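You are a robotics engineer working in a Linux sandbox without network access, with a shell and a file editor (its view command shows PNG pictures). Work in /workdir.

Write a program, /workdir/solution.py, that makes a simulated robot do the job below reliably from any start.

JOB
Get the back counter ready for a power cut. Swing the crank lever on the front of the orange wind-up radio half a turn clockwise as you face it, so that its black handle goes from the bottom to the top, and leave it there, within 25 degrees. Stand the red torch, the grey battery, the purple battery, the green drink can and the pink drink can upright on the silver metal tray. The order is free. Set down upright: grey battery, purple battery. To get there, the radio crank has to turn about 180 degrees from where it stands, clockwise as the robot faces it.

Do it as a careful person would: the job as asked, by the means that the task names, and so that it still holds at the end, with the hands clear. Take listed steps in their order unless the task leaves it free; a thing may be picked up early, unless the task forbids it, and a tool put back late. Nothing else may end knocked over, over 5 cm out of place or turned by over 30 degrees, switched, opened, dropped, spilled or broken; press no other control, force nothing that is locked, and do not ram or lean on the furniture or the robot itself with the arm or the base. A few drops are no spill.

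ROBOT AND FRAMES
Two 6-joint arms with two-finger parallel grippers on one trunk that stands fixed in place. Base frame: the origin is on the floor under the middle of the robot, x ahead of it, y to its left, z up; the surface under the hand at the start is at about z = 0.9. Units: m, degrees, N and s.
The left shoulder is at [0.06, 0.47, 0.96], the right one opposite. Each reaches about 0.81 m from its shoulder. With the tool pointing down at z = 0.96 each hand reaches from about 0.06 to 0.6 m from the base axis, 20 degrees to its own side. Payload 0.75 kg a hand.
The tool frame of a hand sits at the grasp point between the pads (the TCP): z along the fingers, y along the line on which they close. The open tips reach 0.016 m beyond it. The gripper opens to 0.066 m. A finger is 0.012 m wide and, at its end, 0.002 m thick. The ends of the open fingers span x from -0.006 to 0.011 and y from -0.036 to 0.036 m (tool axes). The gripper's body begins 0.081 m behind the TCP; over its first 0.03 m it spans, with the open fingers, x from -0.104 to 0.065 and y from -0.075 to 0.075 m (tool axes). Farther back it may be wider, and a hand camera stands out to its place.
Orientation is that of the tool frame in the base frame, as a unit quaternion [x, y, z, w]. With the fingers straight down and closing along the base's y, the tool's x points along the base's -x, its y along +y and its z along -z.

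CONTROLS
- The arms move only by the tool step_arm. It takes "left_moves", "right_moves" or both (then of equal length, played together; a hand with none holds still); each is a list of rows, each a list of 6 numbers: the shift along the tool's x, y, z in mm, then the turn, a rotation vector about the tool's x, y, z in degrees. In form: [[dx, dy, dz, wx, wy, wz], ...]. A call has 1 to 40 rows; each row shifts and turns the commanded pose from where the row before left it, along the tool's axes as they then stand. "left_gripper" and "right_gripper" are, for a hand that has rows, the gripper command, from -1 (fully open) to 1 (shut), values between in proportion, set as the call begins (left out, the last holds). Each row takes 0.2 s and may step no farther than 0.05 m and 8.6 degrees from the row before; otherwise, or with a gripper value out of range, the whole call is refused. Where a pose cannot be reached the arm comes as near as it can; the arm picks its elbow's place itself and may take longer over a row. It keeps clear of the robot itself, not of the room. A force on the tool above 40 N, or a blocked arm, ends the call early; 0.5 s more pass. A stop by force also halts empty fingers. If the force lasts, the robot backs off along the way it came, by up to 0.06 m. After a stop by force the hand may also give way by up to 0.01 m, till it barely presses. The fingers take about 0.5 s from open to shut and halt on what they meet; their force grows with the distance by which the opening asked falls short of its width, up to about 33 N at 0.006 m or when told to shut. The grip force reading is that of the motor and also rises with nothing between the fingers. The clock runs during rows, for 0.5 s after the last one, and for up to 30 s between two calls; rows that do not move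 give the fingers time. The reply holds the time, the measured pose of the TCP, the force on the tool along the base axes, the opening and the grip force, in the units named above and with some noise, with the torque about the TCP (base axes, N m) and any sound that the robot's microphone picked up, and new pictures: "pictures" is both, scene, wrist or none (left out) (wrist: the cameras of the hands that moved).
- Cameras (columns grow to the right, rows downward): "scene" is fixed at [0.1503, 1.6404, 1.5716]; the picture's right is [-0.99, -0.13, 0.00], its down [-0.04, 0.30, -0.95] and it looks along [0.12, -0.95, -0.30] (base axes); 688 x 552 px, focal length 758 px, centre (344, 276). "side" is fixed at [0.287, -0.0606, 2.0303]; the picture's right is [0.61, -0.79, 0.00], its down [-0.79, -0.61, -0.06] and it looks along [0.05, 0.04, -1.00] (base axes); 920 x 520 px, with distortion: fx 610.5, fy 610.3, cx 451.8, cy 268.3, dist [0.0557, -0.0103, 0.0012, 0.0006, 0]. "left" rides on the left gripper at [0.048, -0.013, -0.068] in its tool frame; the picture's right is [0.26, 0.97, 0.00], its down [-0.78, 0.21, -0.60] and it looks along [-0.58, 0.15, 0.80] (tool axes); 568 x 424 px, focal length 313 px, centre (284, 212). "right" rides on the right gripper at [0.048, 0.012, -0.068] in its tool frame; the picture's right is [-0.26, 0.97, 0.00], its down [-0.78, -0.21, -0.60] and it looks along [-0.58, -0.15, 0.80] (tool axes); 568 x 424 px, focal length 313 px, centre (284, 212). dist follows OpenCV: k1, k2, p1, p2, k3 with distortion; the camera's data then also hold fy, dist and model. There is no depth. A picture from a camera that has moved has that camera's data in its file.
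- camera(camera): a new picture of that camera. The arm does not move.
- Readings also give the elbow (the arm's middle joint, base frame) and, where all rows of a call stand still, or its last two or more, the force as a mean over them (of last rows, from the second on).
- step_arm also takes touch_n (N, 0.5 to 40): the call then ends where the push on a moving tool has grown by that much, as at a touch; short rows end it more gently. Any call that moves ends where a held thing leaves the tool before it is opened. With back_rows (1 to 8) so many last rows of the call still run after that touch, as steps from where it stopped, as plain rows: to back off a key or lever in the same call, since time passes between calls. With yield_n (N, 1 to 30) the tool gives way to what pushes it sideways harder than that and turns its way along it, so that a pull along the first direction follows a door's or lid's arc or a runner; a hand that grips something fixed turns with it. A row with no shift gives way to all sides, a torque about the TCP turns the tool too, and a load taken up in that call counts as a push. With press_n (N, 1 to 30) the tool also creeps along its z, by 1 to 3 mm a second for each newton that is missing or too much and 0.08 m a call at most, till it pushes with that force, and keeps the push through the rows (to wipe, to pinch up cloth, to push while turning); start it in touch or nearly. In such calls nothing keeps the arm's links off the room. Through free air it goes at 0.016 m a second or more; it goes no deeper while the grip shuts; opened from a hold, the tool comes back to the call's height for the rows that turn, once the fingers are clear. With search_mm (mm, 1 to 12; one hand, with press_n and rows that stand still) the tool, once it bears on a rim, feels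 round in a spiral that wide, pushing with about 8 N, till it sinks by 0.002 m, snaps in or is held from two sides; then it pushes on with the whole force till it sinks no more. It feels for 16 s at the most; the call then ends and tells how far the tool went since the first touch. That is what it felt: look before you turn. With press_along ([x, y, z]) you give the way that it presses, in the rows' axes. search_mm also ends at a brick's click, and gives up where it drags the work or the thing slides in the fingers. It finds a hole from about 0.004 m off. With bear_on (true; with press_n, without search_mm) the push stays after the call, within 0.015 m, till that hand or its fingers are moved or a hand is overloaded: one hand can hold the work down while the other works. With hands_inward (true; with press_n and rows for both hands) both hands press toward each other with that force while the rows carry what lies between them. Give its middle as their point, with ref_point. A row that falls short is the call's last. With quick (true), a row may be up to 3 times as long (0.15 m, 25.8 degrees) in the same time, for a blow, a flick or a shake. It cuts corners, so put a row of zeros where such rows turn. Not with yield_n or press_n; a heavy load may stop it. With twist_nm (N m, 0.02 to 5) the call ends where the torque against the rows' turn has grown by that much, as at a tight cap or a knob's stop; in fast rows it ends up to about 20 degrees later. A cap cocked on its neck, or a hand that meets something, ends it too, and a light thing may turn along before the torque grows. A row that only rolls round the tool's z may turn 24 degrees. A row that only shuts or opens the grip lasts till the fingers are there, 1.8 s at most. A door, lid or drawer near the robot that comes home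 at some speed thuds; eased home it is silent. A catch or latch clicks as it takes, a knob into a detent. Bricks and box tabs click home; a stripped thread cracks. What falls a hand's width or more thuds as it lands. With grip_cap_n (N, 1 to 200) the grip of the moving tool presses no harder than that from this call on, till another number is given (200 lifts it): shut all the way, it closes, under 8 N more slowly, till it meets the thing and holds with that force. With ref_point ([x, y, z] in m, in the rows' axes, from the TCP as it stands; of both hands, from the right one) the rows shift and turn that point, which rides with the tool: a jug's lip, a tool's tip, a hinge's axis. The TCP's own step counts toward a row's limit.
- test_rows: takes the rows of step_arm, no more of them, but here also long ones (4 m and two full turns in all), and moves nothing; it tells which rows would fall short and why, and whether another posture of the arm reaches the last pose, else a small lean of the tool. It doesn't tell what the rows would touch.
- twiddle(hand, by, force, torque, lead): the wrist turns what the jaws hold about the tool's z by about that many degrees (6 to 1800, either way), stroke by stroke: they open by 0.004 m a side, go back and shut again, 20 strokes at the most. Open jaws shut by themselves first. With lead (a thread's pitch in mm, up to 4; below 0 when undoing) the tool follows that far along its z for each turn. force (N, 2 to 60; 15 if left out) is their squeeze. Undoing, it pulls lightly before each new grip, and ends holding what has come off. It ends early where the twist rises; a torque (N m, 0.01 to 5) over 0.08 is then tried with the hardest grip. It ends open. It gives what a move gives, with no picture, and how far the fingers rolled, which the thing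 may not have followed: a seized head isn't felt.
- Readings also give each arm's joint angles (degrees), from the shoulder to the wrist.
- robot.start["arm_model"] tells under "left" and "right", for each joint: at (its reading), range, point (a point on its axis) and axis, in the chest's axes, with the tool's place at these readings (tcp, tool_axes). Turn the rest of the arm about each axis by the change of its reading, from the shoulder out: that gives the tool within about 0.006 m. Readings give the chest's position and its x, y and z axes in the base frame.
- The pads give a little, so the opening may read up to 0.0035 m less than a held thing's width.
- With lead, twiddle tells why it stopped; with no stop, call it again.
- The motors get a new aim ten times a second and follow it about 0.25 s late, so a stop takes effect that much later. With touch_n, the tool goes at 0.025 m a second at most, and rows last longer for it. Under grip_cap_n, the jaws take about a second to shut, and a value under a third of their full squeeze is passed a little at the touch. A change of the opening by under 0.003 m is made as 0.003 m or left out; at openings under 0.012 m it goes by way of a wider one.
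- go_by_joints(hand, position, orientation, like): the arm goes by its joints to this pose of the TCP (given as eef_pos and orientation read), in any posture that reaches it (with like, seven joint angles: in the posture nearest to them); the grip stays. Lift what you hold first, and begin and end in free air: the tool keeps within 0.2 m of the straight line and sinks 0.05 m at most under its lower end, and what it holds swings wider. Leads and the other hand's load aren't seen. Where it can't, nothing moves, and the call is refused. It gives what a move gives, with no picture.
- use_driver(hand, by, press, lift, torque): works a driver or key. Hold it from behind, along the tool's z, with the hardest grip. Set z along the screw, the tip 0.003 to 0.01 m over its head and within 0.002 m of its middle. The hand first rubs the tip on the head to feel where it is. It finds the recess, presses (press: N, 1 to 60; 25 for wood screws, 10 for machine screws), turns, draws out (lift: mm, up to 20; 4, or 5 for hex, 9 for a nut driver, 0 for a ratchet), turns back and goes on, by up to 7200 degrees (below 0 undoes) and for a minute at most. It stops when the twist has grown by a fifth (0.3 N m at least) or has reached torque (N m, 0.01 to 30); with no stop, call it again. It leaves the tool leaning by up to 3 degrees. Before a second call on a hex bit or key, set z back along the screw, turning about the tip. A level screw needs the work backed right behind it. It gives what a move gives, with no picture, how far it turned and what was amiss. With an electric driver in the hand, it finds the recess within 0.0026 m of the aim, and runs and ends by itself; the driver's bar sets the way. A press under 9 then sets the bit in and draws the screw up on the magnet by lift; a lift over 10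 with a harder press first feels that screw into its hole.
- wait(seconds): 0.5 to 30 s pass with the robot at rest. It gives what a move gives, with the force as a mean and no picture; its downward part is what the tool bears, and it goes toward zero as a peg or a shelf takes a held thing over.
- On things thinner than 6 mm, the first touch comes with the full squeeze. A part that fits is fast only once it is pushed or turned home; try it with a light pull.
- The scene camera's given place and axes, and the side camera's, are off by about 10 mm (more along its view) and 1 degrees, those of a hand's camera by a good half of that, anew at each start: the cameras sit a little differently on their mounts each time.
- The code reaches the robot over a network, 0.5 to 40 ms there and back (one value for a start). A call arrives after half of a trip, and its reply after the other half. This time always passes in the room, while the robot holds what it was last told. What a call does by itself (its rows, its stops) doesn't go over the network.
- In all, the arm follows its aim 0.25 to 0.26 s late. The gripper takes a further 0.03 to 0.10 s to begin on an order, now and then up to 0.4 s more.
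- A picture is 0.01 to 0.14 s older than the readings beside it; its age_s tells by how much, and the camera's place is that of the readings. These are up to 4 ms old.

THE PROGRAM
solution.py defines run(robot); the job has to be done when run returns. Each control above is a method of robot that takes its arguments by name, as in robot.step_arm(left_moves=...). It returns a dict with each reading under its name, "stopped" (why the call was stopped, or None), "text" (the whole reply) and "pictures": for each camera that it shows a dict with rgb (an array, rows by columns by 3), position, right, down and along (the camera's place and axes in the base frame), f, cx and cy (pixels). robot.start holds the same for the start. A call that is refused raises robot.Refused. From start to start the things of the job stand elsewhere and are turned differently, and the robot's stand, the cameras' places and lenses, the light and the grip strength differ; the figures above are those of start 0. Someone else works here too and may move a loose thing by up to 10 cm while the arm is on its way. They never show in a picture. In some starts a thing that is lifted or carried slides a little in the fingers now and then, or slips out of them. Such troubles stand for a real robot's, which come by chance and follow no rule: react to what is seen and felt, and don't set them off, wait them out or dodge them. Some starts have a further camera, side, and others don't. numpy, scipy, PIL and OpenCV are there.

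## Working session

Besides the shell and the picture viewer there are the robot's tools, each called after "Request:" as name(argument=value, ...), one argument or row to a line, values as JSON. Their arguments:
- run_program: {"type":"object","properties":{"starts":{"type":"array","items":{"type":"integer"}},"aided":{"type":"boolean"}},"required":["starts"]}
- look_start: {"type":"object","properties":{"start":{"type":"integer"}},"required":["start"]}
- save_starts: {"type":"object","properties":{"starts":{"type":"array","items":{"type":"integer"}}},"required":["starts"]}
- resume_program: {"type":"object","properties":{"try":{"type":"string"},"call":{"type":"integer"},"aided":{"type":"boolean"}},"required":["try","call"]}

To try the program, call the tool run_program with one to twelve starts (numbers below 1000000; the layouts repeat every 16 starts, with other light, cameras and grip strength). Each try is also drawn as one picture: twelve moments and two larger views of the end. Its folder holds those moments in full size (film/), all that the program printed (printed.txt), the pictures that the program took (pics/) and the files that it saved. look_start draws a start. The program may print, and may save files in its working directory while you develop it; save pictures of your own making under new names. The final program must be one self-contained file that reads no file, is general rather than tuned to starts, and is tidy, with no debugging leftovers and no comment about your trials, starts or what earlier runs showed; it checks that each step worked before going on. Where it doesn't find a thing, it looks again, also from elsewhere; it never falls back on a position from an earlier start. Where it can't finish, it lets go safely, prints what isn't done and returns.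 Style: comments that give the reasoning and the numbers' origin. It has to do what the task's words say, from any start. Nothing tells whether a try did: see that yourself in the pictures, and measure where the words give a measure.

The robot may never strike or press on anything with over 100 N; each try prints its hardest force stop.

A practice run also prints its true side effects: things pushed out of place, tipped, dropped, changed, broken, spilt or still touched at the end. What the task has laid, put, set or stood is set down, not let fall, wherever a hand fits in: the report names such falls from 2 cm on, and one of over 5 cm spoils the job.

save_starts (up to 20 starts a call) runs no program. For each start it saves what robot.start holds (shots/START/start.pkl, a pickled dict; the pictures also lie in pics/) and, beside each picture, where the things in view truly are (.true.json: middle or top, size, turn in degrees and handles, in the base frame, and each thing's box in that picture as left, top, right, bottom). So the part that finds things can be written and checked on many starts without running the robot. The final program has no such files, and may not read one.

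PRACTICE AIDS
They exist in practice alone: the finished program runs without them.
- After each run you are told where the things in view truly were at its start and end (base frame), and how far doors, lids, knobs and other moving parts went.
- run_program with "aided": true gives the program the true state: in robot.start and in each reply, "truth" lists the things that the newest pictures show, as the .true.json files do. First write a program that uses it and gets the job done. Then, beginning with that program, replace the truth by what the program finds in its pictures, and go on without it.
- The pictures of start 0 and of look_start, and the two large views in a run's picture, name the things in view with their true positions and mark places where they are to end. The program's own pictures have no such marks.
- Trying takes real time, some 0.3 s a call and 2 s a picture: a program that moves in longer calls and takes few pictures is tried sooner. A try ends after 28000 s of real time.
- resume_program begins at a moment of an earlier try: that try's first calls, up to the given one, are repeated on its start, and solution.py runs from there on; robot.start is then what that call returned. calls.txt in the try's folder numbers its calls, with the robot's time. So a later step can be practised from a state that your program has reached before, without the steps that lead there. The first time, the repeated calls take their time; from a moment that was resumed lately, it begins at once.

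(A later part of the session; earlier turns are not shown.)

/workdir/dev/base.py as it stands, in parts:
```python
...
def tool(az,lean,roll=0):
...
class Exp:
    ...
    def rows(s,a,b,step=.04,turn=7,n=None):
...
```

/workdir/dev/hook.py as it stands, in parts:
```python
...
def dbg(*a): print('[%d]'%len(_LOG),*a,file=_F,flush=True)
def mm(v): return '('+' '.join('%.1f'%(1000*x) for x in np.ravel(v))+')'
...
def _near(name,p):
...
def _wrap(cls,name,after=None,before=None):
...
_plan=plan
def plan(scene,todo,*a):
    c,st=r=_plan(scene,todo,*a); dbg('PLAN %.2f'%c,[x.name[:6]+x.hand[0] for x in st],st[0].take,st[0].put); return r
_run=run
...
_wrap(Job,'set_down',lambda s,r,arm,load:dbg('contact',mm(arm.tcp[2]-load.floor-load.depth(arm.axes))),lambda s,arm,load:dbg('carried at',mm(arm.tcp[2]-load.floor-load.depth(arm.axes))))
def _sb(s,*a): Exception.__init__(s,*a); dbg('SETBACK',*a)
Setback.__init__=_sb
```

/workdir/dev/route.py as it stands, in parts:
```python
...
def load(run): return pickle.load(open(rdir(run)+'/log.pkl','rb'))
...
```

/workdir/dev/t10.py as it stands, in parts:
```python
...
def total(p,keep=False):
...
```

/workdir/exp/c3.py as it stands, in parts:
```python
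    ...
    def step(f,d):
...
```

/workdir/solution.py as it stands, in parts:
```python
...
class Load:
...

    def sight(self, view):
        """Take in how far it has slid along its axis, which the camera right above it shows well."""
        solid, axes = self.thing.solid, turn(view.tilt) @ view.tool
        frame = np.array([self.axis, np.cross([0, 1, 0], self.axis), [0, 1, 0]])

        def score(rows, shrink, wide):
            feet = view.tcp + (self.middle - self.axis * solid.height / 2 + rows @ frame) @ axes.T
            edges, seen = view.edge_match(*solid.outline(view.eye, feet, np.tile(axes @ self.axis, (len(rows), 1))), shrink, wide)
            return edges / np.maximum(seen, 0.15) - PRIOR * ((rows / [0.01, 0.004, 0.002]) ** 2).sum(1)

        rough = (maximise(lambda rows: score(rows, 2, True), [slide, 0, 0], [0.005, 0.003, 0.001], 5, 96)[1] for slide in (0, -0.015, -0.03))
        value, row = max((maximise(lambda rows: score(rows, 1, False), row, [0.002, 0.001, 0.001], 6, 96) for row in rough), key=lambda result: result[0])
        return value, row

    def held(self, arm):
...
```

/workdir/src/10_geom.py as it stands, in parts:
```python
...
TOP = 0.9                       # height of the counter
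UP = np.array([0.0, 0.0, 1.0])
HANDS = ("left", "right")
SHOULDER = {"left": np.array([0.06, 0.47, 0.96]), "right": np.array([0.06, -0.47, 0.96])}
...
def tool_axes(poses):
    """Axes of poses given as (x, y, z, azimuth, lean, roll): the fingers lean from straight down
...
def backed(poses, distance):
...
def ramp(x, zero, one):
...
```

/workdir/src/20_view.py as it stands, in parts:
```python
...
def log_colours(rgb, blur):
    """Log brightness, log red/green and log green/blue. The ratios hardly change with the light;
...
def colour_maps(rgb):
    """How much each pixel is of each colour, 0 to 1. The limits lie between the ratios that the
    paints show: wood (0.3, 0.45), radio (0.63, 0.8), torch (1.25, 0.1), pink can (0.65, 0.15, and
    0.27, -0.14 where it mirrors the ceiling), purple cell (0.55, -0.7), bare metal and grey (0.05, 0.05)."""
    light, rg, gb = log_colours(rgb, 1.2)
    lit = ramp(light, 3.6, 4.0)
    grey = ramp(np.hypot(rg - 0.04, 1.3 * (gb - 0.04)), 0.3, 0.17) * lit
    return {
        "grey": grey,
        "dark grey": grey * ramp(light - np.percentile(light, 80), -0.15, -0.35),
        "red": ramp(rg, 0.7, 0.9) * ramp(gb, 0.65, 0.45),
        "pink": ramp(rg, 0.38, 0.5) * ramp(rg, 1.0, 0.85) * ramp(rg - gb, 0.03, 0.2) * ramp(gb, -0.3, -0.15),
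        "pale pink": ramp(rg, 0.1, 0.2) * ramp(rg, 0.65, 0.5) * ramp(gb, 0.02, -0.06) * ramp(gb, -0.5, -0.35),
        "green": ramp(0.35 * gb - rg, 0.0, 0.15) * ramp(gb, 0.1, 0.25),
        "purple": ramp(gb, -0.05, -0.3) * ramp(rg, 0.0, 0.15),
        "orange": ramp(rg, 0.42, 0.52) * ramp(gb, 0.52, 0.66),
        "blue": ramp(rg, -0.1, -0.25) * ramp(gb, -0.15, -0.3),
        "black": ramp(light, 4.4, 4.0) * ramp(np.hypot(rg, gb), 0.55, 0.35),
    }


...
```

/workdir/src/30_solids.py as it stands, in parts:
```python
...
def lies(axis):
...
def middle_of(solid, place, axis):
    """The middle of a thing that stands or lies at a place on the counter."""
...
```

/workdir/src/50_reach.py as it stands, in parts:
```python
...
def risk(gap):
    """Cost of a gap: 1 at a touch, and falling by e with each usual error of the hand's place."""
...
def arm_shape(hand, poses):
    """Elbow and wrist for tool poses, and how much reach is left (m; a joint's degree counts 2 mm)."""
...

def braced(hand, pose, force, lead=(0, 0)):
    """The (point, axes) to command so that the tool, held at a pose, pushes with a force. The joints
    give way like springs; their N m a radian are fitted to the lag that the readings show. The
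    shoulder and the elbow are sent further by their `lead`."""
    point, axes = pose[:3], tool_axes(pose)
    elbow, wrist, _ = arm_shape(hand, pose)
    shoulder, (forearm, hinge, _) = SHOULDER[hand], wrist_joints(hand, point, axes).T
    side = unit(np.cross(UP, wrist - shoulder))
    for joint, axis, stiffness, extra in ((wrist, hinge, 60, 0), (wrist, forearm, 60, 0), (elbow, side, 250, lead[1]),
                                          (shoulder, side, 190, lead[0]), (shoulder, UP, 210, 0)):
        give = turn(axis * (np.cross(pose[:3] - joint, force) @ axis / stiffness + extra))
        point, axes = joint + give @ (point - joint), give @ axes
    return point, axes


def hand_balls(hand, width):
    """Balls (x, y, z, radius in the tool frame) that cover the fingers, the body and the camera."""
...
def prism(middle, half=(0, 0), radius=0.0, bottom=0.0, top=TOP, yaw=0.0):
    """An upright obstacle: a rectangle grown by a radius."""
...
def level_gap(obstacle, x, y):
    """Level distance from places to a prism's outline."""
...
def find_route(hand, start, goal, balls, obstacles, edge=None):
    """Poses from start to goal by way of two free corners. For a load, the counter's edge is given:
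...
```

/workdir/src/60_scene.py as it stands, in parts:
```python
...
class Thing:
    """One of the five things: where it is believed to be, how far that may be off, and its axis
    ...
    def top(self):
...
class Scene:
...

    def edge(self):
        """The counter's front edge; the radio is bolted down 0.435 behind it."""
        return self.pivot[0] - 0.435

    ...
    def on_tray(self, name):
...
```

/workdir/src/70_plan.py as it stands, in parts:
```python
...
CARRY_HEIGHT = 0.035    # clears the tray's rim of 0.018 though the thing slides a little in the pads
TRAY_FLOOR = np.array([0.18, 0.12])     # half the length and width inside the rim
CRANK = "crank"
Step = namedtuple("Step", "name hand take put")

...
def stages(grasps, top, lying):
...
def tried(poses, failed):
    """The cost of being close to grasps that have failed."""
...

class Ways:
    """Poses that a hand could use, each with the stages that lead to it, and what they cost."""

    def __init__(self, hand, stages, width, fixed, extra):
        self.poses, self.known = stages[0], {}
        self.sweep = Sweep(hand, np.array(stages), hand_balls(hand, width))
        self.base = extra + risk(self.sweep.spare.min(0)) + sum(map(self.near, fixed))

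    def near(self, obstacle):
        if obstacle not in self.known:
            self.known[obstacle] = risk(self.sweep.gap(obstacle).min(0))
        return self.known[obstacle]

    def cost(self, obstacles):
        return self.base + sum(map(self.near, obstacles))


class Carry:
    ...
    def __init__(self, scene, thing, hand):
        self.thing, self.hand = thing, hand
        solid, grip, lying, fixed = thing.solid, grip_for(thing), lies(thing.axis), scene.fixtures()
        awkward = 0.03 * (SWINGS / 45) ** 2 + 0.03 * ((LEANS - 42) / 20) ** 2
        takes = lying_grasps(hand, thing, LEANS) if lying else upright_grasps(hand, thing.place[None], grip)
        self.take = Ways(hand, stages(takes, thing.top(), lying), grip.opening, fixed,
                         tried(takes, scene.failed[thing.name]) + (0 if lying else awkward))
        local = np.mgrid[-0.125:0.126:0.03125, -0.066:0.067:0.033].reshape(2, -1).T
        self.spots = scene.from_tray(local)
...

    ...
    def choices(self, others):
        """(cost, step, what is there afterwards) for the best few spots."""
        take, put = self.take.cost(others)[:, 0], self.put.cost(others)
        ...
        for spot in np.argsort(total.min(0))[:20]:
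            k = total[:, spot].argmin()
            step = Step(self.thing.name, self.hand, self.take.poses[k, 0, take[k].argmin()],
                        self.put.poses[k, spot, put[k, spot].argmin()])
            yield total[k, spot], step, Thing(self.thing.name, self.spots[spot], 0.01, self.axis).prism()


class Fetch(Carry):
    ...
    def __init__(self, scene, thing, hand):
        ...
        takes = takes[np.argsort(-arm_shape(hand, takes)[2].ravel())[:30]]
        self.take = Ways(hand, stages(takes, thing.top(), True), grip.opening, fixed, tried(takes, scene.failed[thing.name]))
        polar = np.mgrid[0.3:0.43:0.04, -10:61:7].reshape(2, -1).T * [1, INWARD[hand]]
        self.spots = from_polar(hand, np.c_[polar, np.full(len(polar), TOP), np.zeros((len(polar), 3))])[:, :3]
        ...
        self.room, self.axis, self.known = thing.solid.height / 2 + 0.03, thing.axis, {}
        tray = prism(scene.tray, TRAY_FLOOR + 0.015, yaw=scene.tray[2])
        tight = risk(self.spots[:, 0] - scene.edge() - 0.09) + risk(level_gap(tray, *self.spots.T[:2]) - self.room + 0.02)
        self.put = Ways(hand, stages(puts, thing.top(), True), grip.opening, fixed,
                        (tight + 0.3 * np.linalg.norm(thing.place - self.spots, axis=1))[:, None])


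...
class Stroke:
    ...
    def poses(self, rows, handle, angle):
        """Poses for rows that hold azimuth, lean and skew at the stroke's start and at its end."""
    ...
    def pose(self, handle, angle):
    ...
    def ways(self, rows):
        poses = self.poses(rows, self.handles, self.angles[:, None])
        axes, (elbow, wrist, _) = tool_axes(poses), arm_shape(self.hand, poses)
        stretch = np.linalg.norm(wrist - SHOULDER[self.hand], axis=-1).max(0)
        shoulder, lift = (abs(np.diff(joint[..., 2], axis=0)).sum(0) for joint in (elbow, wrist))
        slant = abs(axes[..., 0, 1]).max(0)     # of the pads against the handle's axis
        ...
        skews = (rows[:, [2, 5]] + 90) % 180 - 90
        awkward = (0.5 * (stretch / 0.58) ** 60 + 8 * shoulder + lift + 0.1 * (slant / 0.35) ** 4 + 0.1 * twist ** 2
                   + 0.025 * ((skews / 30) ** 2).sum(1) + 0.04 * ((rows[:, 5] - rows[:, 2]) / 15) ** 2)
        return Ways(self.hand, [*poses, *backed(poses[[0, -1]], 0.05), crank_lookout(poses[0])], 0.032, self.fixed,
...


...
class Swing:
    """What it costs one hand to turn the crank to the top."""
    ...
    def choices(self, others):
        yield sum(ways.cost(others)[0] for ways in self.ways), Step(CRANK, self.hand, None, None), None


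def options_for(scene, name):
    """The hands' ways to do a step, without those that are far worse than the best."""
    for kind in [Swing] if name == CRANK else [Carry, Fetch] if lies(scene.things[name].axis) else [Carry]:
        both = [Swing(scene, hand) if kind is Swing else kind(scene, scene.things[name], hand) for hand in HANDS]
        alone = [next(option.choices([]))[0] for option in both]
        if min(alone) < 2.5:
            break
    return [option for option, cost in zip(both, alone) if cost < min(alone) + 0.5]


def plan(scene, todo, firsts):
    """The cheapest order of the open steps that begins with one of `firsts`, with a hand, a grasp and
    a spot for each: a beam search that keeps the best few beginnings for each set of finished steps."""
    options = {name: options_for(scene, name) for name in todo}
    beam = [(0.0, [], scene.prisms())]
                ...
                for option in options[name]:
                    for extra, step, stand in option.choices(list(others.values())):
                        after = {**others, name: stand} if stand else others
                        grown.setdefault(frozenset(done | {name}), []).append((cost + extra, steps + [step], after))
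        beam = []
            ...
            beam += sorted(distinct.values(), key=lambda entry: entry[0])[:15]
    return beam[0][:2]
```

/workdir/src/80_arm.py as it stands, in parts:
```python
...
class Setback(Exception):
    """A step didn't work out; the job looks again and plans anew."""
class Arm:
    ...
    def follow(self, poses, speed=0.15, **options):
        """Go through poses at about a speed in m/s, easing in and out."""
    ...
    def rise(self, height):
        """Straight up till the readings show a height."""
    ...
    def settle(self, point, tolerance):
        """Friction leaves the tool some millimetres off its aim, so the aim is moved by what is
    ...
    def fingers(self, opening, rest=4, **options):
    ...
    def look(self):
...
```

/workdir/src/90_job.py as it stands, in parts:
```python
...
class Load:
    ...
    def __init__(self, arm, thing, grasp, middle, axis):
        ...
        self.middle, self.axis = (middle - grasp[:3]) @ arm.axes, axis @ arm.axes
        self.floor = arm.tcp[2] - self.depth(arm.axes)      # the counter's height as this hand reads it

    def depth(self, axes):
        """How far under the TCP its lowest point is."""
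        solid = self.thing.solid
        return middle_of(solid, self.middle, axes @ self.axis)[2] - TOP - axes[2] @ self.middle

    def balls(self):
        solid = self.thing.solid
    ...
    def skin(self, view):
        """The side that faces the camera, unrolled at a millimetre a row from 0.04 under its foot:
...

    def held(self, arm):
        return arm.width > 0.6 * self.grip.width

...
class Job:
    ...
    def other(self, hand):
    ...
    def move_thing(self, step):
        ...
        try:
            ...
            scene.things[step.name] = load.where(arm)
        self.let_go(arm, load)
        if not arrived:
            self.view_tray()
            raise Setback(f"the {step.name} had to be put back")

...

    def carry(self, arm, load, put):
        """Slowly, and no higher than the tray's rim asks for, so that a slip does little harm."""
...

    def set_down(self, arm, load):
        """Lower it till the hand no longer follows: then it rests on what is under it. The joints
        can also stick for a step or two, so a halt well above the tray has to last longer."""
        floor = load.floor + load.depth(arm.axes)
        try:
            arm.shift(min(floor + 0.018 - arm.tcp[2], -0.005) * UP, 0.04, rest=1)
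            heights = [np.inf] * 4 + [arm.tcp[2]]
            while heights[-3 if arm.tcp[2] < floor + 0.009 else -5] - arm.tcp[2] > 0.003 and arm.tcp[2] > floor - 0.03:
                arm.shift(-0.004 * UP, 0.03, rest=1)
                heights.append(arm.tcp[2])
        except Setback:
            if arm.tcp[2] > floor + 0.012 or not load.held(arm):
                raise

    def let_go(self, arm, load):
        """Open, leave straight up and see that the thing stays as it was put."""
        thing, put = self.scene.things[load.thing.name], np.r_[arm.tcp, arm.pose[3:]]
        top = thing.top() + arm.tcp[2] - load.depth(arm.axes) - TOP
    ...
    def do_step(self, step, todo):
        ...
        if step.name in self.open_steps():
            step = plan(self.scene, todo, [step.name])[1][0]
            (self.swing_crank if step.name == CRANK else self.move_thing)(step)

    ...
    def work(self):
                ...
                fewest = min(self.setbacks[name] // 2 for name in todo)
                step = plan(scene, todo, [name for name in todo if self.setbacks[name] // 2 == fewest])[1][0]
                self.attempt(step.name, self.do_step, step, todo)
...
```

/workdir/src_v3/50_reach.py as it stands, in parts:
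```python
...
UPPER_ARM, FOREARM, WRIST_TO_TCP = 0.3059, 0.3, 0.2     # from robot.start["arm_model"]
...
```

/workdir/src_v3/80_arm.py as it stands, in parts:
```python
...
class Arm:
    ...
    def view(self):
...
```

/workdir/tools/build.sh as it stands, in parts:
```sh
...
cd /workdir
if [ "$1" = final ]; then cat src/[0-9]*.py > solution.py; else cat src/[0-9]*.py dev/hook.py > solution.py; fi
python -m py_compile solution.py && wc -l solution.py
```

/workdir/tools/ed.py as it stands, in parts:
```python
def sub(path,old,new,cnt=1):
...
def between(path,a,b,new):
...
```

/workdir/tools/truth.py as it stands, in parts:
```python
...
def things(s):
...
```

```bash
cd /workdir && cp -r src src_v5 && PYTHONPATH=tools python - <<'EOF'
from ed import *
J='src/90_job.py'
sub(J,'''        self.floor = arm.tcp[2] - self.depth(arm.axes)      # the counter's height as this hand reads it

    def depth(self, axes):
        """How far under the TCP its lowest point is."""
        solid = self.thing.solid
        return middle_of(solid, self.middle, axes @ self.axis)[2] - TOP - axes[2] @ self.middle
''','''        self.floor = arm.tcp[2] - self.depth(arm.axes)      # the counter's height as this hand reads it
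        self.marks = self.skin(arm.look())

    def depth(self, axes):
        """How far under the TCP its lowest point is."""
        solid, steep = self.thing.solid, min(abs(axes[2] @ self.axis), 1)
        return steep * solid.height / 2 + np.sqrt(1 - steep ** 2) * solid.radius - axes[2] @ self.middle
''')
sub(J,'''    def held(self, arm):''','''    def sight(self, view):
        """Take in how far it has slid toward its foot since the last picture: the shift at which the
        marks on its side match best. A shift that leaves less of them to compare counts for less."""
        now, matches = self.skin(view), []
        for shift in range(40):
            before, after = self.marks[40:], now[40 - shift:len(now) - shift]
            both = np.isfinite(before + after)
            matches.append(np.corrcoef(before[both], after[both])[0, 1] * np.sqrt(both.mean()) if both.sum() > 300 else 0)
        if (slid := np.argmax(matches)) > 3:
            print(f"The {self.thing.name} has slid {slid} mm in the fingers.")
            self.middle = self.middle - 0.001 * slid * self.axis
        self.marks = self.skin(view)

    def held(self, arm):''')
between(J,'''    def carry(self, arm, load, put):''','''    def set_down(''','''    def lift(self, arm, load):
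        """To the height for carrying, and higher if a picture shows that the load has slid."""
        arm.rise(load.floor + load.depth(arm.axes) + CARRY_HEIGHT)
        load.sight(arm.look())
        if not load.held(arm):
            raise Setback(f"the {load.thing.name} has slipped out")
        arm.rise(load.floor + load.depth(arm.axes) + CARRY_HEIGHT)

    def carry(self, arm, load, put):
        """Slowly, and no higher than the tray's rim asks for, so that a slip does little harm. A load
        that has slid would catch on that rim, so the hand stops short of it for another look."""
        scene = self.scene
        for short_of_rim in (True, False):
            self.lift(arm, load)
            goal = np.r_[put[:2], load.floor + load.depth(tool_axes(put)) + CARRY_HEIGHT, put[3:]]
            balls, obstacles = np.r_[hand_balls(arm.hand, arm.width), load.balls()], scene.obstacles(load.thing.name)
            route = find_route(arm.hand, np.r_[arm.tcp, arm.pose[3:]], goal, balls, obstacles, scene.edge())
            if short_of_rim:
                route = route[np.minimum.accumulate(level_gap(scene.tray_outline(), *route.T[:2])) > load.thing.solid.radius + 0.02]
            arm.follow(route, 0.06)
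        arm.settle(goal[:3], [0.006, 0.006, 1.0])
        load.sight(arm.look())

''')
between(J,'''    def set_down(''','''    def let_go(''','''    def set_down(self, arm, load):
        """Lower it till the hand no longer follows: then it rests on what is under it. The joints
        can also stick for a step or two, so a halt well above the tray has to last longer. The aim
        never gets more than 0.025 under the hand, which presses with some 12 N."""
        floor = load.floor + load.depth(arm.axes)
        try:
            arm.shift(min(floor + 0.018 - arm.tcp[2], -0.005) * UP, 0.04, rest=1)
            heights = [np.inf] * 4 + [arm.tcp[2]]
            while (heights[-3 if arm.tcp[2] < floor + 0.009 else -5] - arm.tcp[2] > 0.003
                   and floor - 0.045 < arm.tcp[2] < arm.pose[2] + 0.025):
                arm.shift(-0.004 * UP, 0.03, rest=1)
                heights.append(arm.tcp[2])
        except Setback:
            if arm.tcp[2] > floor + 0.012 or not load.held(arm):
                raise

''')
S='src/60_scene.py'
sub(S,'''    def edge(self):''','''    def tray_outline(self):
        return prism(self.tray, TRAY_FLOOR + 0.015, yaw=self.tray[2])

    def edge(self):''')
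P='src/70_plan.py'
sub(P,'''        tray = prism(scene.tray, TRAY_FLOOR + 0.015, yaw=scene.tray[2])
        tight = risk(self.spots[:, 0] - scene.edge() - 0.09) + risk(level_gap(tray, *self.spots.T[:2]) - self.room + 0.02)
''','''        tight = (risk(self.spots[:, 0] - scene.edge() - 0.09)
                 + risk(level_gap(scene.tray_outline(), *self.spots.T[:2]) - self.room + 0.02))
''')
R='src/50_reach.py'
sub(R,'''def braced(''','''def stretch(hand, poses):
    """From the shoulder to the wrist."""
    return np.linalg.norm(backed(poses, WRIST_TO_TCP)[..., :3] - SHOULDER[hand], axis=-1)


def braced(''')
sub(P,'''class Ways:''','''def strained(hand, poses):
    """The cost of taking up a load far out. With the elbow bent by less than 50 degrees, the joints'
    friction and the load together read as the 40 N that stop the arm."""
    return 2.5 * ramp(stretch(hand, poses), 0.54, 0.575)


class Ways:''')
sub(P,'''                         tried(takes, scene.failed[thing.name]) + (0 if lying else awkward))''','''                         tried(takes, scene.failed[thing.name]) + strained(hand, takes) + (0 if lying else awkward))''')
sub(P,'''        self.take = Ways(hand, stages(takes, thing.top(), True), grip.opening, fixed, tried(takes, scene.failed[thing.name]))''','''        self.take = Ways(hand, stages(takes, thing.top(), True), grip.opening, fixed,
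                         tried(takes, scene.failed[thing.name]) + strained(hand, takes))''')
sub(P,'''        axes, (elbow, wrist, _) = tool_axes(poses), arm_shape(self.hand, poses)
        stretch = np.linalg.norm(wrist - SHOULDER[self.hand], axis=-1).max(0)
''','''        axes, (elbow, wrist, _) = tool_axes(poses), arm_shape(self.hand, poses)
''')
sub(P,'''        awkward = (0.5 * (stretch / 0.58) ** 60 + 8 * shoulder + lift + 0.1 * (slant / 0.35) ** 4 + 0.1 * twist ** 2
                   + 0.025 * ((skews / 30) ** 2).sum(1) + 0.04 * ((rows[:, 5] - rows[:, 2]) / 15) ** 2)''','''        awkward = (0.5 * (stretch(self.hand, poses).max(0) / 0.58) ** 60 + 8 * shoulder + lift
                   + 0.1 * (slant / 0.35) ** 4 + 0.1 * twist ** 2
                   + 0.025 * ((skews / 30) ** 2).sum(1) + 0.04 * ((rows[:, 5] - rows[:, 2]) / 15) ** 2)''')
between(P,'''def options_for(''','''def plan(''','''def options_for(scene, name):
    """The hands' ways to do a step, without those that are far worse than the best. Fetching is a
    step more, and is rated so."""
    if name == CRANK:
        options = [Swing(scene, hand) for hand in HANDS]
    else:
        thing = scene.things[name]
        options = [kind(scene, thing, hand) for kind in (Carry, Fetch)[:1 + lies(thing.axis)] for hand in HANDS]
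    placed = [other.prism() for other in scene.things.values() if other.name != name and scene.on_tray(other.name)]
    costs = [next(option.choices(placed))[0] for option in options]
    return [option for option, cost in zip(options, costs) if cost < min(costs) + 0.5]


''')
sub(P,'''                        (tight + 0.3 * np.linalg.norm(thing.place - self.spots, axis=1))[:, None])''','''                        (1.5 + tight + 0.3 * np.linalg.norm(thing.place - self.spots, axis=1))[:, None])''')
V='src/20_view.py'
between(V,'''    """How much each pixel is of each colour''','''    light, rg, gb = log_colours(rgb, 1.2)''','''    """How much each pixel is of each colour, 0 to 1. The limits lie between the ratios that the
    paints show: wood (0.3, 0.45), radio (0.63, 0.8), torch (1.25, 0.1), purple cell (0.55, -0.7),
    bare metal and grey (0.05, 0.05), pink can (0.65, 0.15; 0.27, -0.14 where it mirrors the ceiling)."""
''')
EOF
tools/build.sh; cat dev/p5.py | head -40; cat dev/p6.py | head -60
```

```text
1953 solution.py
from p2 import *
for s in [int(x) for x in sys.argv[1:]]:
    sc=mkscene(L[s]); t0=time.time(); todo=[CRANK,*LOOKS]
    c,st=plan(sc,todo,todo)
    print(s,'%.2f'%c,'%.1fs'%(time.time()-t0),[(x.name[:6],x.hand[0],None if x.take is None else x.take[3:].round().tolist()) for x in st])
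from p2 import *
for s in [int(x) for x in sys.argv[1:]]:
  for name in ('red torch','grey battery','green can'):
    out=[]
    for az in range(0,360,45):
        sc=mkscene(L[s]); t=sc.things[name]; t.axis=np.array([np.cos(np.radians(az)),np.sin(np.radians(az)),0])
        t0=time.time(); o=options_for(sc,name); oth=list(sc.prisms(name).values())
        r=min(((*next(x.choices(oth))[:2],type(x).__name__,next(x.choices([]))[0]) for x in o),key=lambda r:r[0])
        out.append('%d:%s%s %.1f/%.1f'%(az,r[2][0],r[1].hand[0],r[0],r[3]))
    print(s,name,t.place[:2],' | '.join(out),'%.1fs'%(time.time()-t0))
```

```bash
cd /workdir && export OMP_NUM_THREADS=1 OPENBLAS_NUM_THREADS=1; PYTHONPATH=tools python - <<'EOF'
from ed import *
J='src/90_job.py'
sub(J,'''        self.let_go(arm, load)
        if not arrived:''','''        self.let_go(arm, load)
        self.setbacks[step.name] += lies(scene.things[step.name].axis)      # so fetching can't go on for ever
        if not arrived:''')
EOF
tools/build.sh; cd dev; sed -i 's/sc.prisms(name).values()/[p for n,p in sc.prisms().items() if n!=name]/; s/oth=list(\(.*\))$/oth=\1/' p6.py; cat p2.py | head -30; python p6.py 0 5 11; python p5.py 0 1 2 3
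```

```text
1954 solution.py
from lib import *
import time
L=pickle.load(open('/workdir/dev/layouts.pkl','rb'))
def mkscene(l):
    sc=Scene(); sc.tray=l['tray']; sc.pivot=l['pivot']+[.005,0,0]
    sc.boxes={'basket':np.r_[sc.pivot[:2]+[-.1,-.64],0],'cash box':np.r_[sc.pivot[:2]+[-.01,.78],0]}
    sc.things={n:Thing(n,p,.015) for n,p in l['things'].items()}; return sc
if __name__=='__main__':
  for s in [int(x) for x in sys.argv[1:]] or sorted(L):
    l=L[s]; sc=mkscene(l); t0=time.time(); oth=list(sc.prisms().values())
    sw=[list(strokes(sc,h)) for h in HANDS]; cs=[sum(st.ways(st.row[None]).cost(oth)[0] for st in x) for x in sw]; w=sw[int(np.argmin(cs))]; hand=w[0].hand
    print(s,sc.pivot[:2],hand,np.round(cs,2),'%.1fs'%(time.time()-t0))
    for st in w:
        P=st.poses(st.row[None],st.handles,st.angles[:,None])[:,0]; S=Sweep(hand,P,hand_balls(hand,KNOB_OPENING)); el,wr,sp=arm_shape(hand,P); ln=np.linalg.norm(wr-SHOULDER[hand],axis=-1)
        F=sc.fixtures(False); r=st.row
        print('    c %.2f az %3d>%3d lean %d>%d skew %4d>%4d len %.3f>%.3f sh %2d lift %3d spare %2d slant %.2f gap rim %3d fix %3d things %3d'%(st.ways(r[None]).cost(oth)[0],r[0],r[3],r[1],r[4],r[2],r[5],ln[0],ln[-1],1000*abs(np.diff(el[:,2])).sum(),1000*(wr[-1,2]-wr[0,2]),1000*sp.min(),abs(tool_axes(P)[:,0,1]).max(),1000*min(S.gap(x).min() for x in F[-4:]),1000*min(S.gap(x).min() for x in F[:-4]),1000*min(S.gap(x).min() for x in oth)))Traceback (most recent call last):
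  File "/workdir/dev/p6.py", line 6, in <module>
    sc=mkscene(L[s]); t=sc.things[name]; t.axis=np.array([np.cos(np.radians(az)),np.sin(np.radians(az)),0])
               ~^^^
KeyError: 0
Traceback (most recent call last):
  File "/workdir/dev/p5.py", line 3, in <module>
    sc=mkscene(L[s]); t0=time.time(); todo=[CRANK,*LOOKS]
               ~^^^
KeyError: 0
```

```bash
cd /workdir/dev && export OMP_NUM_THREADS=1 OPENBLAS_NUM_THREADS=1; python -c "
import pickle; L=pickle.load(open('layouts.pkl','rb')); print(sorted(L))"; python p6.py 5 11 13; python p5.py 1 2 3 4
```

```text
[1, 2, 3, 5, 6, 7, 8, 9, 10, 11, 12, 13, 14, 15, 16, 20]
5 red torch [ 0.416 -0.398] 0:Cr 1.0/0.3 | 45:Cr 0.8/0.3 | 90:Cr 0.3/0.2 | 135:Cr 0.2/0.2 | 180:Cr 0.3/0.3 | 225:Cr 0.3/0.2 | 270:Cr 0.6/0.2 | 315:Cr 0.7/0.2 0.2s
5 grey battery [ 0.504 -0.434] 0:Fr 2.2/1.9 | 45:Cr 0.8/0.6 | 90:Cr 1.6/0.5 | 135:Cr 9.3/0.5 | 180:Cr 9.5/0.4 | 225:Cr 1.1/0.3 | 270:Cr 0.6/0.6 | 315:Cr 0.5/0.4 0.2s
5 green can [0.445 0.176] 0:Cl 56.9/1.2 | 45:Cl 46.2/0.2 | 90:Cl 9.7/0.1 | 135:Cl 0.8/0.2 | 180:Cl 0.2/0.2 | 225:Cl 0.3/0.3 | 270:Cl 0.4/0.4 | 315:Fl 2.7/1.7 0.2s
11 red torch [ 0.474 -0.337] 0:Cr 2.4/0.5 | 45:Cr 3.9/0.4 | 90:Cr 0.5/0.2 | 135:Cr 0.4/0.2 | 180:Cr 0.4/0.2 | 225:Cr 0.8/0.2 | 270:Cr 1.1/0.2 | 315:Cr 1.0/0.2 0.2s
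11 grey battery [ 0.504 -0.425] 0:Fr 2.4/1.9 | 45:Cr 7.9/0.6 | 90:Cr 40.7/0.3 | 135:Cr 8.8/0.3 | 180:Cr 1.5/0.4 | 225:Cr 0.8/0.3 | 270:Fr 2.4/1.9 | 315:Cr 1.1/0.7 0.2s
11 green can [0.361 0.348] 0:Cl 0.8/0.2 | 45:Cl 0.5/0.2 | 90:Cl 0.4/0.2 | 135:Cl 0.4/0.2 | 180:Cl 0.4/0.2 | 225:Cl 1.0/0.2 | 270:Cl 6.7/0.2 | 315:Cl 3.3/0.2 0.2s
13 red torch [ 0.511 -0.193] 0:Fr 2.0/1.7 | 45:Fr 2.7/1.8 | 90:Cr 1.0/0.9 | 135:Cr 0.5/0.3 | 180:Cr 0.4/0.2 | 225:Cr 1.0/0.2 | 270:Cr 0.7/0.2 | 315:Cr 3.0/0.5 0.2s
13 grey battery [ 0.55  -0.272] 0:Fr 3.4/1.9 | 45:Fr 2.2/1.9 | 90:Cr 119.2/0.9 | 135:Cr 26.7/0.4 | 180:Cr 3.1/0.4 | 225:Cr 1.2/0.6 | 270:Fr 2.4/2.2 | 315:Cr 2.1/1.6 0.2s
13 green can [0.358 0.552] 0:Cl 0.4/0.2 | 45:Cl 0.4/0.2 | 90:Cl 0.4/0.2 | 135:Cl 0.3/0.2 | 180:Cl 0.3/0.2 | 225:Cl 0.4/0.2 | 270:Cl 1.0/0.2 | 315:Cl 0.9/0.2 0.2s
1 1.94 3.4s [('crank', 'r', None), ('red to', 'r', [20.0, 45.0, 0.0]), ('grey b', 'r', [19.0, 35.0, 0.0]), ('green ', 'l', [-23.0, 45.0, 0.0]), ('purple', 'r', [49.0, 35.0, 0.0]), ('pink c', 'l', [-66.0, 62.0, 0.0])]
2 1.81 3.7s [('crank', 'r', None), ('red to', 'r', [1.0, 45.0, 0.0]), ('grey b', 'r', [-62.0, 35.0, 0.0]), ('purple', 'r', [-4.0, 35.0, 0.0]), ('pink c', 'l', [-2.0, 45.0, 0.0]), ('green ', 'l', [-62.0, 55.0, 0.0])]
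3 2.20 3.4s [('crank', 'l', None), ('purple', 'r', [56.0, 45.0, 0.0]), ('red to', 'r', [41.0, 45.0, 0.0]), ('grey b', 'r', [-7.0, 35.0, 0.0]), ('pink c', 'l', [-10.0, 45.0, 0.0]), ('green ', 'l', [-15.0, 45.0, 0.0])]Traceback (most recent call last):
  File "/workdir/dev/p5.py", line 3, in <module>
    sc=mkscene(L[s]); t0=time.time(); todo=[CRANK,*LOOKS]
               ~^^^
KeyError: 4
```

```bash
cd /workdir && export OMP_NUM_THREADS=1 OPENBLAS_NUM_THREADS=1; PYTHONPATH=tools python - <<'EOF'
from ed import *
P='src/70_plan.py'; J='src/90_job.py'
sub(P,'Step = namedtuple("Step", "name hand take put")','Step = namedtuple("Step", "name hand cost take put")')
sub(P,'''        """(cost, step, what is there afterwards) for the best few spots."""''','''        """(step, what stands there afterwards) for the best few spots."""''')
sub(P,'''            step = Step(self.thing.name, self.hand, self.take.poses[k, 0, take[k].argmin()],
                        self.put.poses[k, spot, put[k, spot].argmin()])
            yield total[k, spot], step, Thing(self.thing.name, self.spots[spot], 0.01, self.axis).prism()''','''            step = Step(self.thing.name, self.hand, total[k, spot], self.take.poses[k, 0, take[k].argmin()],
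                        self.put.poses[k, spot, put[k, spot].argmin()])
            yield step, Thing(self.thing.name, self.spots[spot], 0.01, self.axis).prism()''')
sub(P,'''        yield sum(ways.cost(others)[0] for ways in self.ways), Step(CRANK, self.hand, None, None), None''','''        yield Step(CRANK, self.hand, sum(ways.cost(others)[0] for ways in self.ways), None, None), None''')
sub(P,'''    costs = [next(option.choices(placed))[0] for option in options]''','''    costs = [next(option.choices(placed))[0].cost for option in options]''')
sub(P,'''                    for extra, step, stand in option.choices(list(others.values())):''','''                    for step, stand in option.choices(list(others.values())):''')
sub(P,'''.append((cost + extra, steps + [step], after))''','''.append((cost + step.cost, steps + [step], after))''')
sub(P,'''    return beam[0][:2]''','''    return beam[0][1]''')
sub(J,'''            step = plan(self.scene, todo, [step.name])[1][0]
''','''            step = plan(self.scene, todo, [step.name])[0]
            if step.cost > 8:       # the hand would be 0.017 deep in something
                raise Setback(f"there is no safe way to the {step.name}")
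''')
sub(J,'''// 2 == fewest])[1][0]''','''// 2 == fewest])[0]''')
sub('dev/hook.py','''    c,st=r=_plan(scene,todo,*a); dbg('PLAN %.2f'%c,[x.name[:6]+x.hand[0] for x in st],st[0].take,st[0].put); return r''','''    st=r=_plan(scene,todo,*a); dbg('PLAN',['%s%s %.2f'%(x.name[:6],x.hand[0],x.cost) for x in st],st[0].take,st[0].put); return r''')
sub('dev/hook.py','''def _sb(s,*a)''','''def _ls(s,r,view):
    t=_near(s.thing.name,view.tcp); dbg('in hand',mm(view.tcp[2]+(view.tool@s.middle)[2]),*(['true',mm(t['centre'][2]),'tilt',t['tilt']] if t else []))
_wrap(Load,'sight',_ls)
def _sb(s,*a)''')
EOF
tools/build.sh
```

```text
1959 solution.py
```

Request:
run_program(
  starts=[32,43,51],
  aided=true,
)

```text
start 32: the program ran to its end; ended at 540 s after 257 calls; force stops 0; side effects: none; picture: runs/026_start32/film.png
truly, at the start (base frame, m): radio crank middle [0.657, 0.09, 0.961], turned to 0.0 degrees (shut 0.0, open 360.0); torch battery middle [0.308, -0.386, 0.93], turned -103.0 degrees; baking tray middle [0.475, 0.037, 0.909], turned 82.0 degrees; torch middle [0.38, -0.243, 0.975], turned 52.0 degrees; torch battery middle [0.503, -0.314, 0.93], turned 45.0 degrees; drink can middle [0.364, 0.408, 0.967], turned 133.0 degrees; drink can middle [0.368, 0.303, 0.967], turned -91.0 degrees; pod key middle [0.566, 0.479, 0.904], turned -90.0 degrees; pod key middle [0.566, 0.422, 0.904], turned -84.0 degrees
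truly, at the end (base frame, m): radio crank middle [0.657, 0.09, 1.009], turned to 179.4 degrees (shut 0.0, open 360.0); torch battery middle [0.383, -0.076, 0.934], turned -83.0 degrees; baking tray middle [0.475, 0.037, 0.909], turned 82.0 degrees; torch middle [0.464, 0.005, 0.979], turned 68.0 degrees; torch battery middle [0.483, -0.097, 0.934], turned 69.0 degrees; drink can middle [0.411, 0.109, 0.971], turned 112.0 degrees; drink can middle [0.523, 0.125, 0.971], turned -156.0 degrees
truly, parts that move: radio crank turns from 0 (shut) to 360 (open) degrees: 0 at the start, 0 to 179.4 on the way, 179.4 at the end; wind-up radio power switch turns from 0 (shut) to 90 (open) degrees: 0 at the start, 0 to 0 on the way, 0 at the end
Setback (purple battery): the purple battery doesn't show where it was
Done: the crank is at the top and all five things stand on the tray.
calls 258 time 540.0 cpu 82

start 43: the program ran to its end; ended at 538 s after 245 calls; force stops 0; side effects: none; picture: runs/026_start43/film.png
truly, at the start (base frame, m): radio crank middle [0.707, -0.06, 0.961], turned to 0.0 degrees (shut 0.0, open 360.0); torch battery middle [0.504, -0.425, 0.93], turned -14.0 degrees; baking tray middle [0.481, -0.014, 0.909], turned 8.0 degrees; torch middle [0.474, -0.337, 0.975], turned -178.0 degrees; torch battery middle [0.547, -0.265, 0.93], turned -126.0 degrees; drink can middle [0.361, 0.348, 0.967], turned 121.0 degrees; drink can middle [0.393, 0.243, 0.967], turned 161.0 degrees; pod key middle [0.615, 0.265, 0.904], turned -72.0 degrees; pod key middle [0.616, 0.321, 0.904], turned -78.0 degrees
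truly, at the end (base frame, m): radio crank middle [0.707, -0.061, 1.009], turned to 181.3 degrees (shut 0.0, open 360.0); torch battery middle [0.454, -0.076, 0.934], turned 69.0 degrees; baking tray middle [0.48, -0.014, 0.909], turned 8.0 degrees; torch middle [0.35, -0.029, 0.979], turned -140.0 degrees; torch battery middle [0.543, -0.058, 0.934], turned -64.0 degrees; drink can middle [0.562, 0.042, 0.971], turned 130.0 degrees; drink can middle [0.434, 0.023, 0.971], turned 159.0 degrees
truly, parts that move: radio crank turns from 0 (shut) to 360 (open) degrees: 0 at the start, -0.5 to 181.3 on the way, 181.3 at the end; wind-up radio power switch turns from 0 (shut) to 90 (open) degrees: 0 at the start, 0 to 0 on the way, 0 at the end; pod key cabinet door turns from 0 (shut) to 105 (open) degrees: 0 at the start, 0 to 0 on the way, 0 at the end
Done: the crank is at the top and all five things stand on the tray.
calls 246 time 538.5 cpu 75

start 51: the program ran to its end; ended at 544 s after 244 calls; force stops 0; side effects: none; picture: runs/026_start51/film.png
truly, at the start (base frame, m): radio crank middle [0.657, 0.09, 0.961], turned to 0.0 degrees (shut 0.0, open 360.0); torch battery middle [0.412, -0.322, 0.93], turned 139.0 degrees; baking tray middle [0.458, 0.031, 0.909], turned 15.0 degrees; torch middle [0.35, -0.215, 0.975], turned -152.0 degrees; torch battery middle [0.571, -0.219, 0.93], turned -39.0 degrees; drink can middle [0.386, 0.47, 0.967], turned -135.0 degrees; drink can middle [0.451, 0.289, 0.967], turned 16.0 degrees; pod key middle [0.533, 0.38, 0.904], turned -72.0 degrees; wind-up radio power switch middle [0.67, 0.2, 1.035], turned to 0.0 degrees (shut 0.0, open 90.0); pod key middle [0.533, 0.437, 0.904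], turned -78.0 degrees; pod key middle [0.534, 0.493, 0.904], turned -84.0 degrees
truly, at the end (base frame, m): radio crank middle [0.657, 0.09, 1.009], turned to 180.3 degrees (shut 0.0, open 360.0); torch battery middle [0.385, -0.058, 0.934], turned -146.0 degrees; baking tray middle [0.458, 0.031, 0.909], turned 15.0 degrees; torch middle [0.36, 0.035, 0.979], turned -133.0 degrees; torch battery middle [0.466, -0.004, 0.934], turned -61.0 degrees; drink can middle [0.437, 0.096, 0.971], turned -180.0 degrees; drink can middle [0.545, 0.057, 0.971], turned -14.0 degrees
truly, parts that move: radio crank turns from 0 (shut) to 360 (open) degrees: 0 at the start, -0.7 to 180.3 on the way, 180.3 at the end; wind-up radio power switch turns from 0 (shut) to 90 (open) degrees: 0 at the start, 0 to 0 on the way, 0 at the end
Done: the crank is at the top and all five things stand on the tray.
calls 245 time 543.5 cpu 77
```

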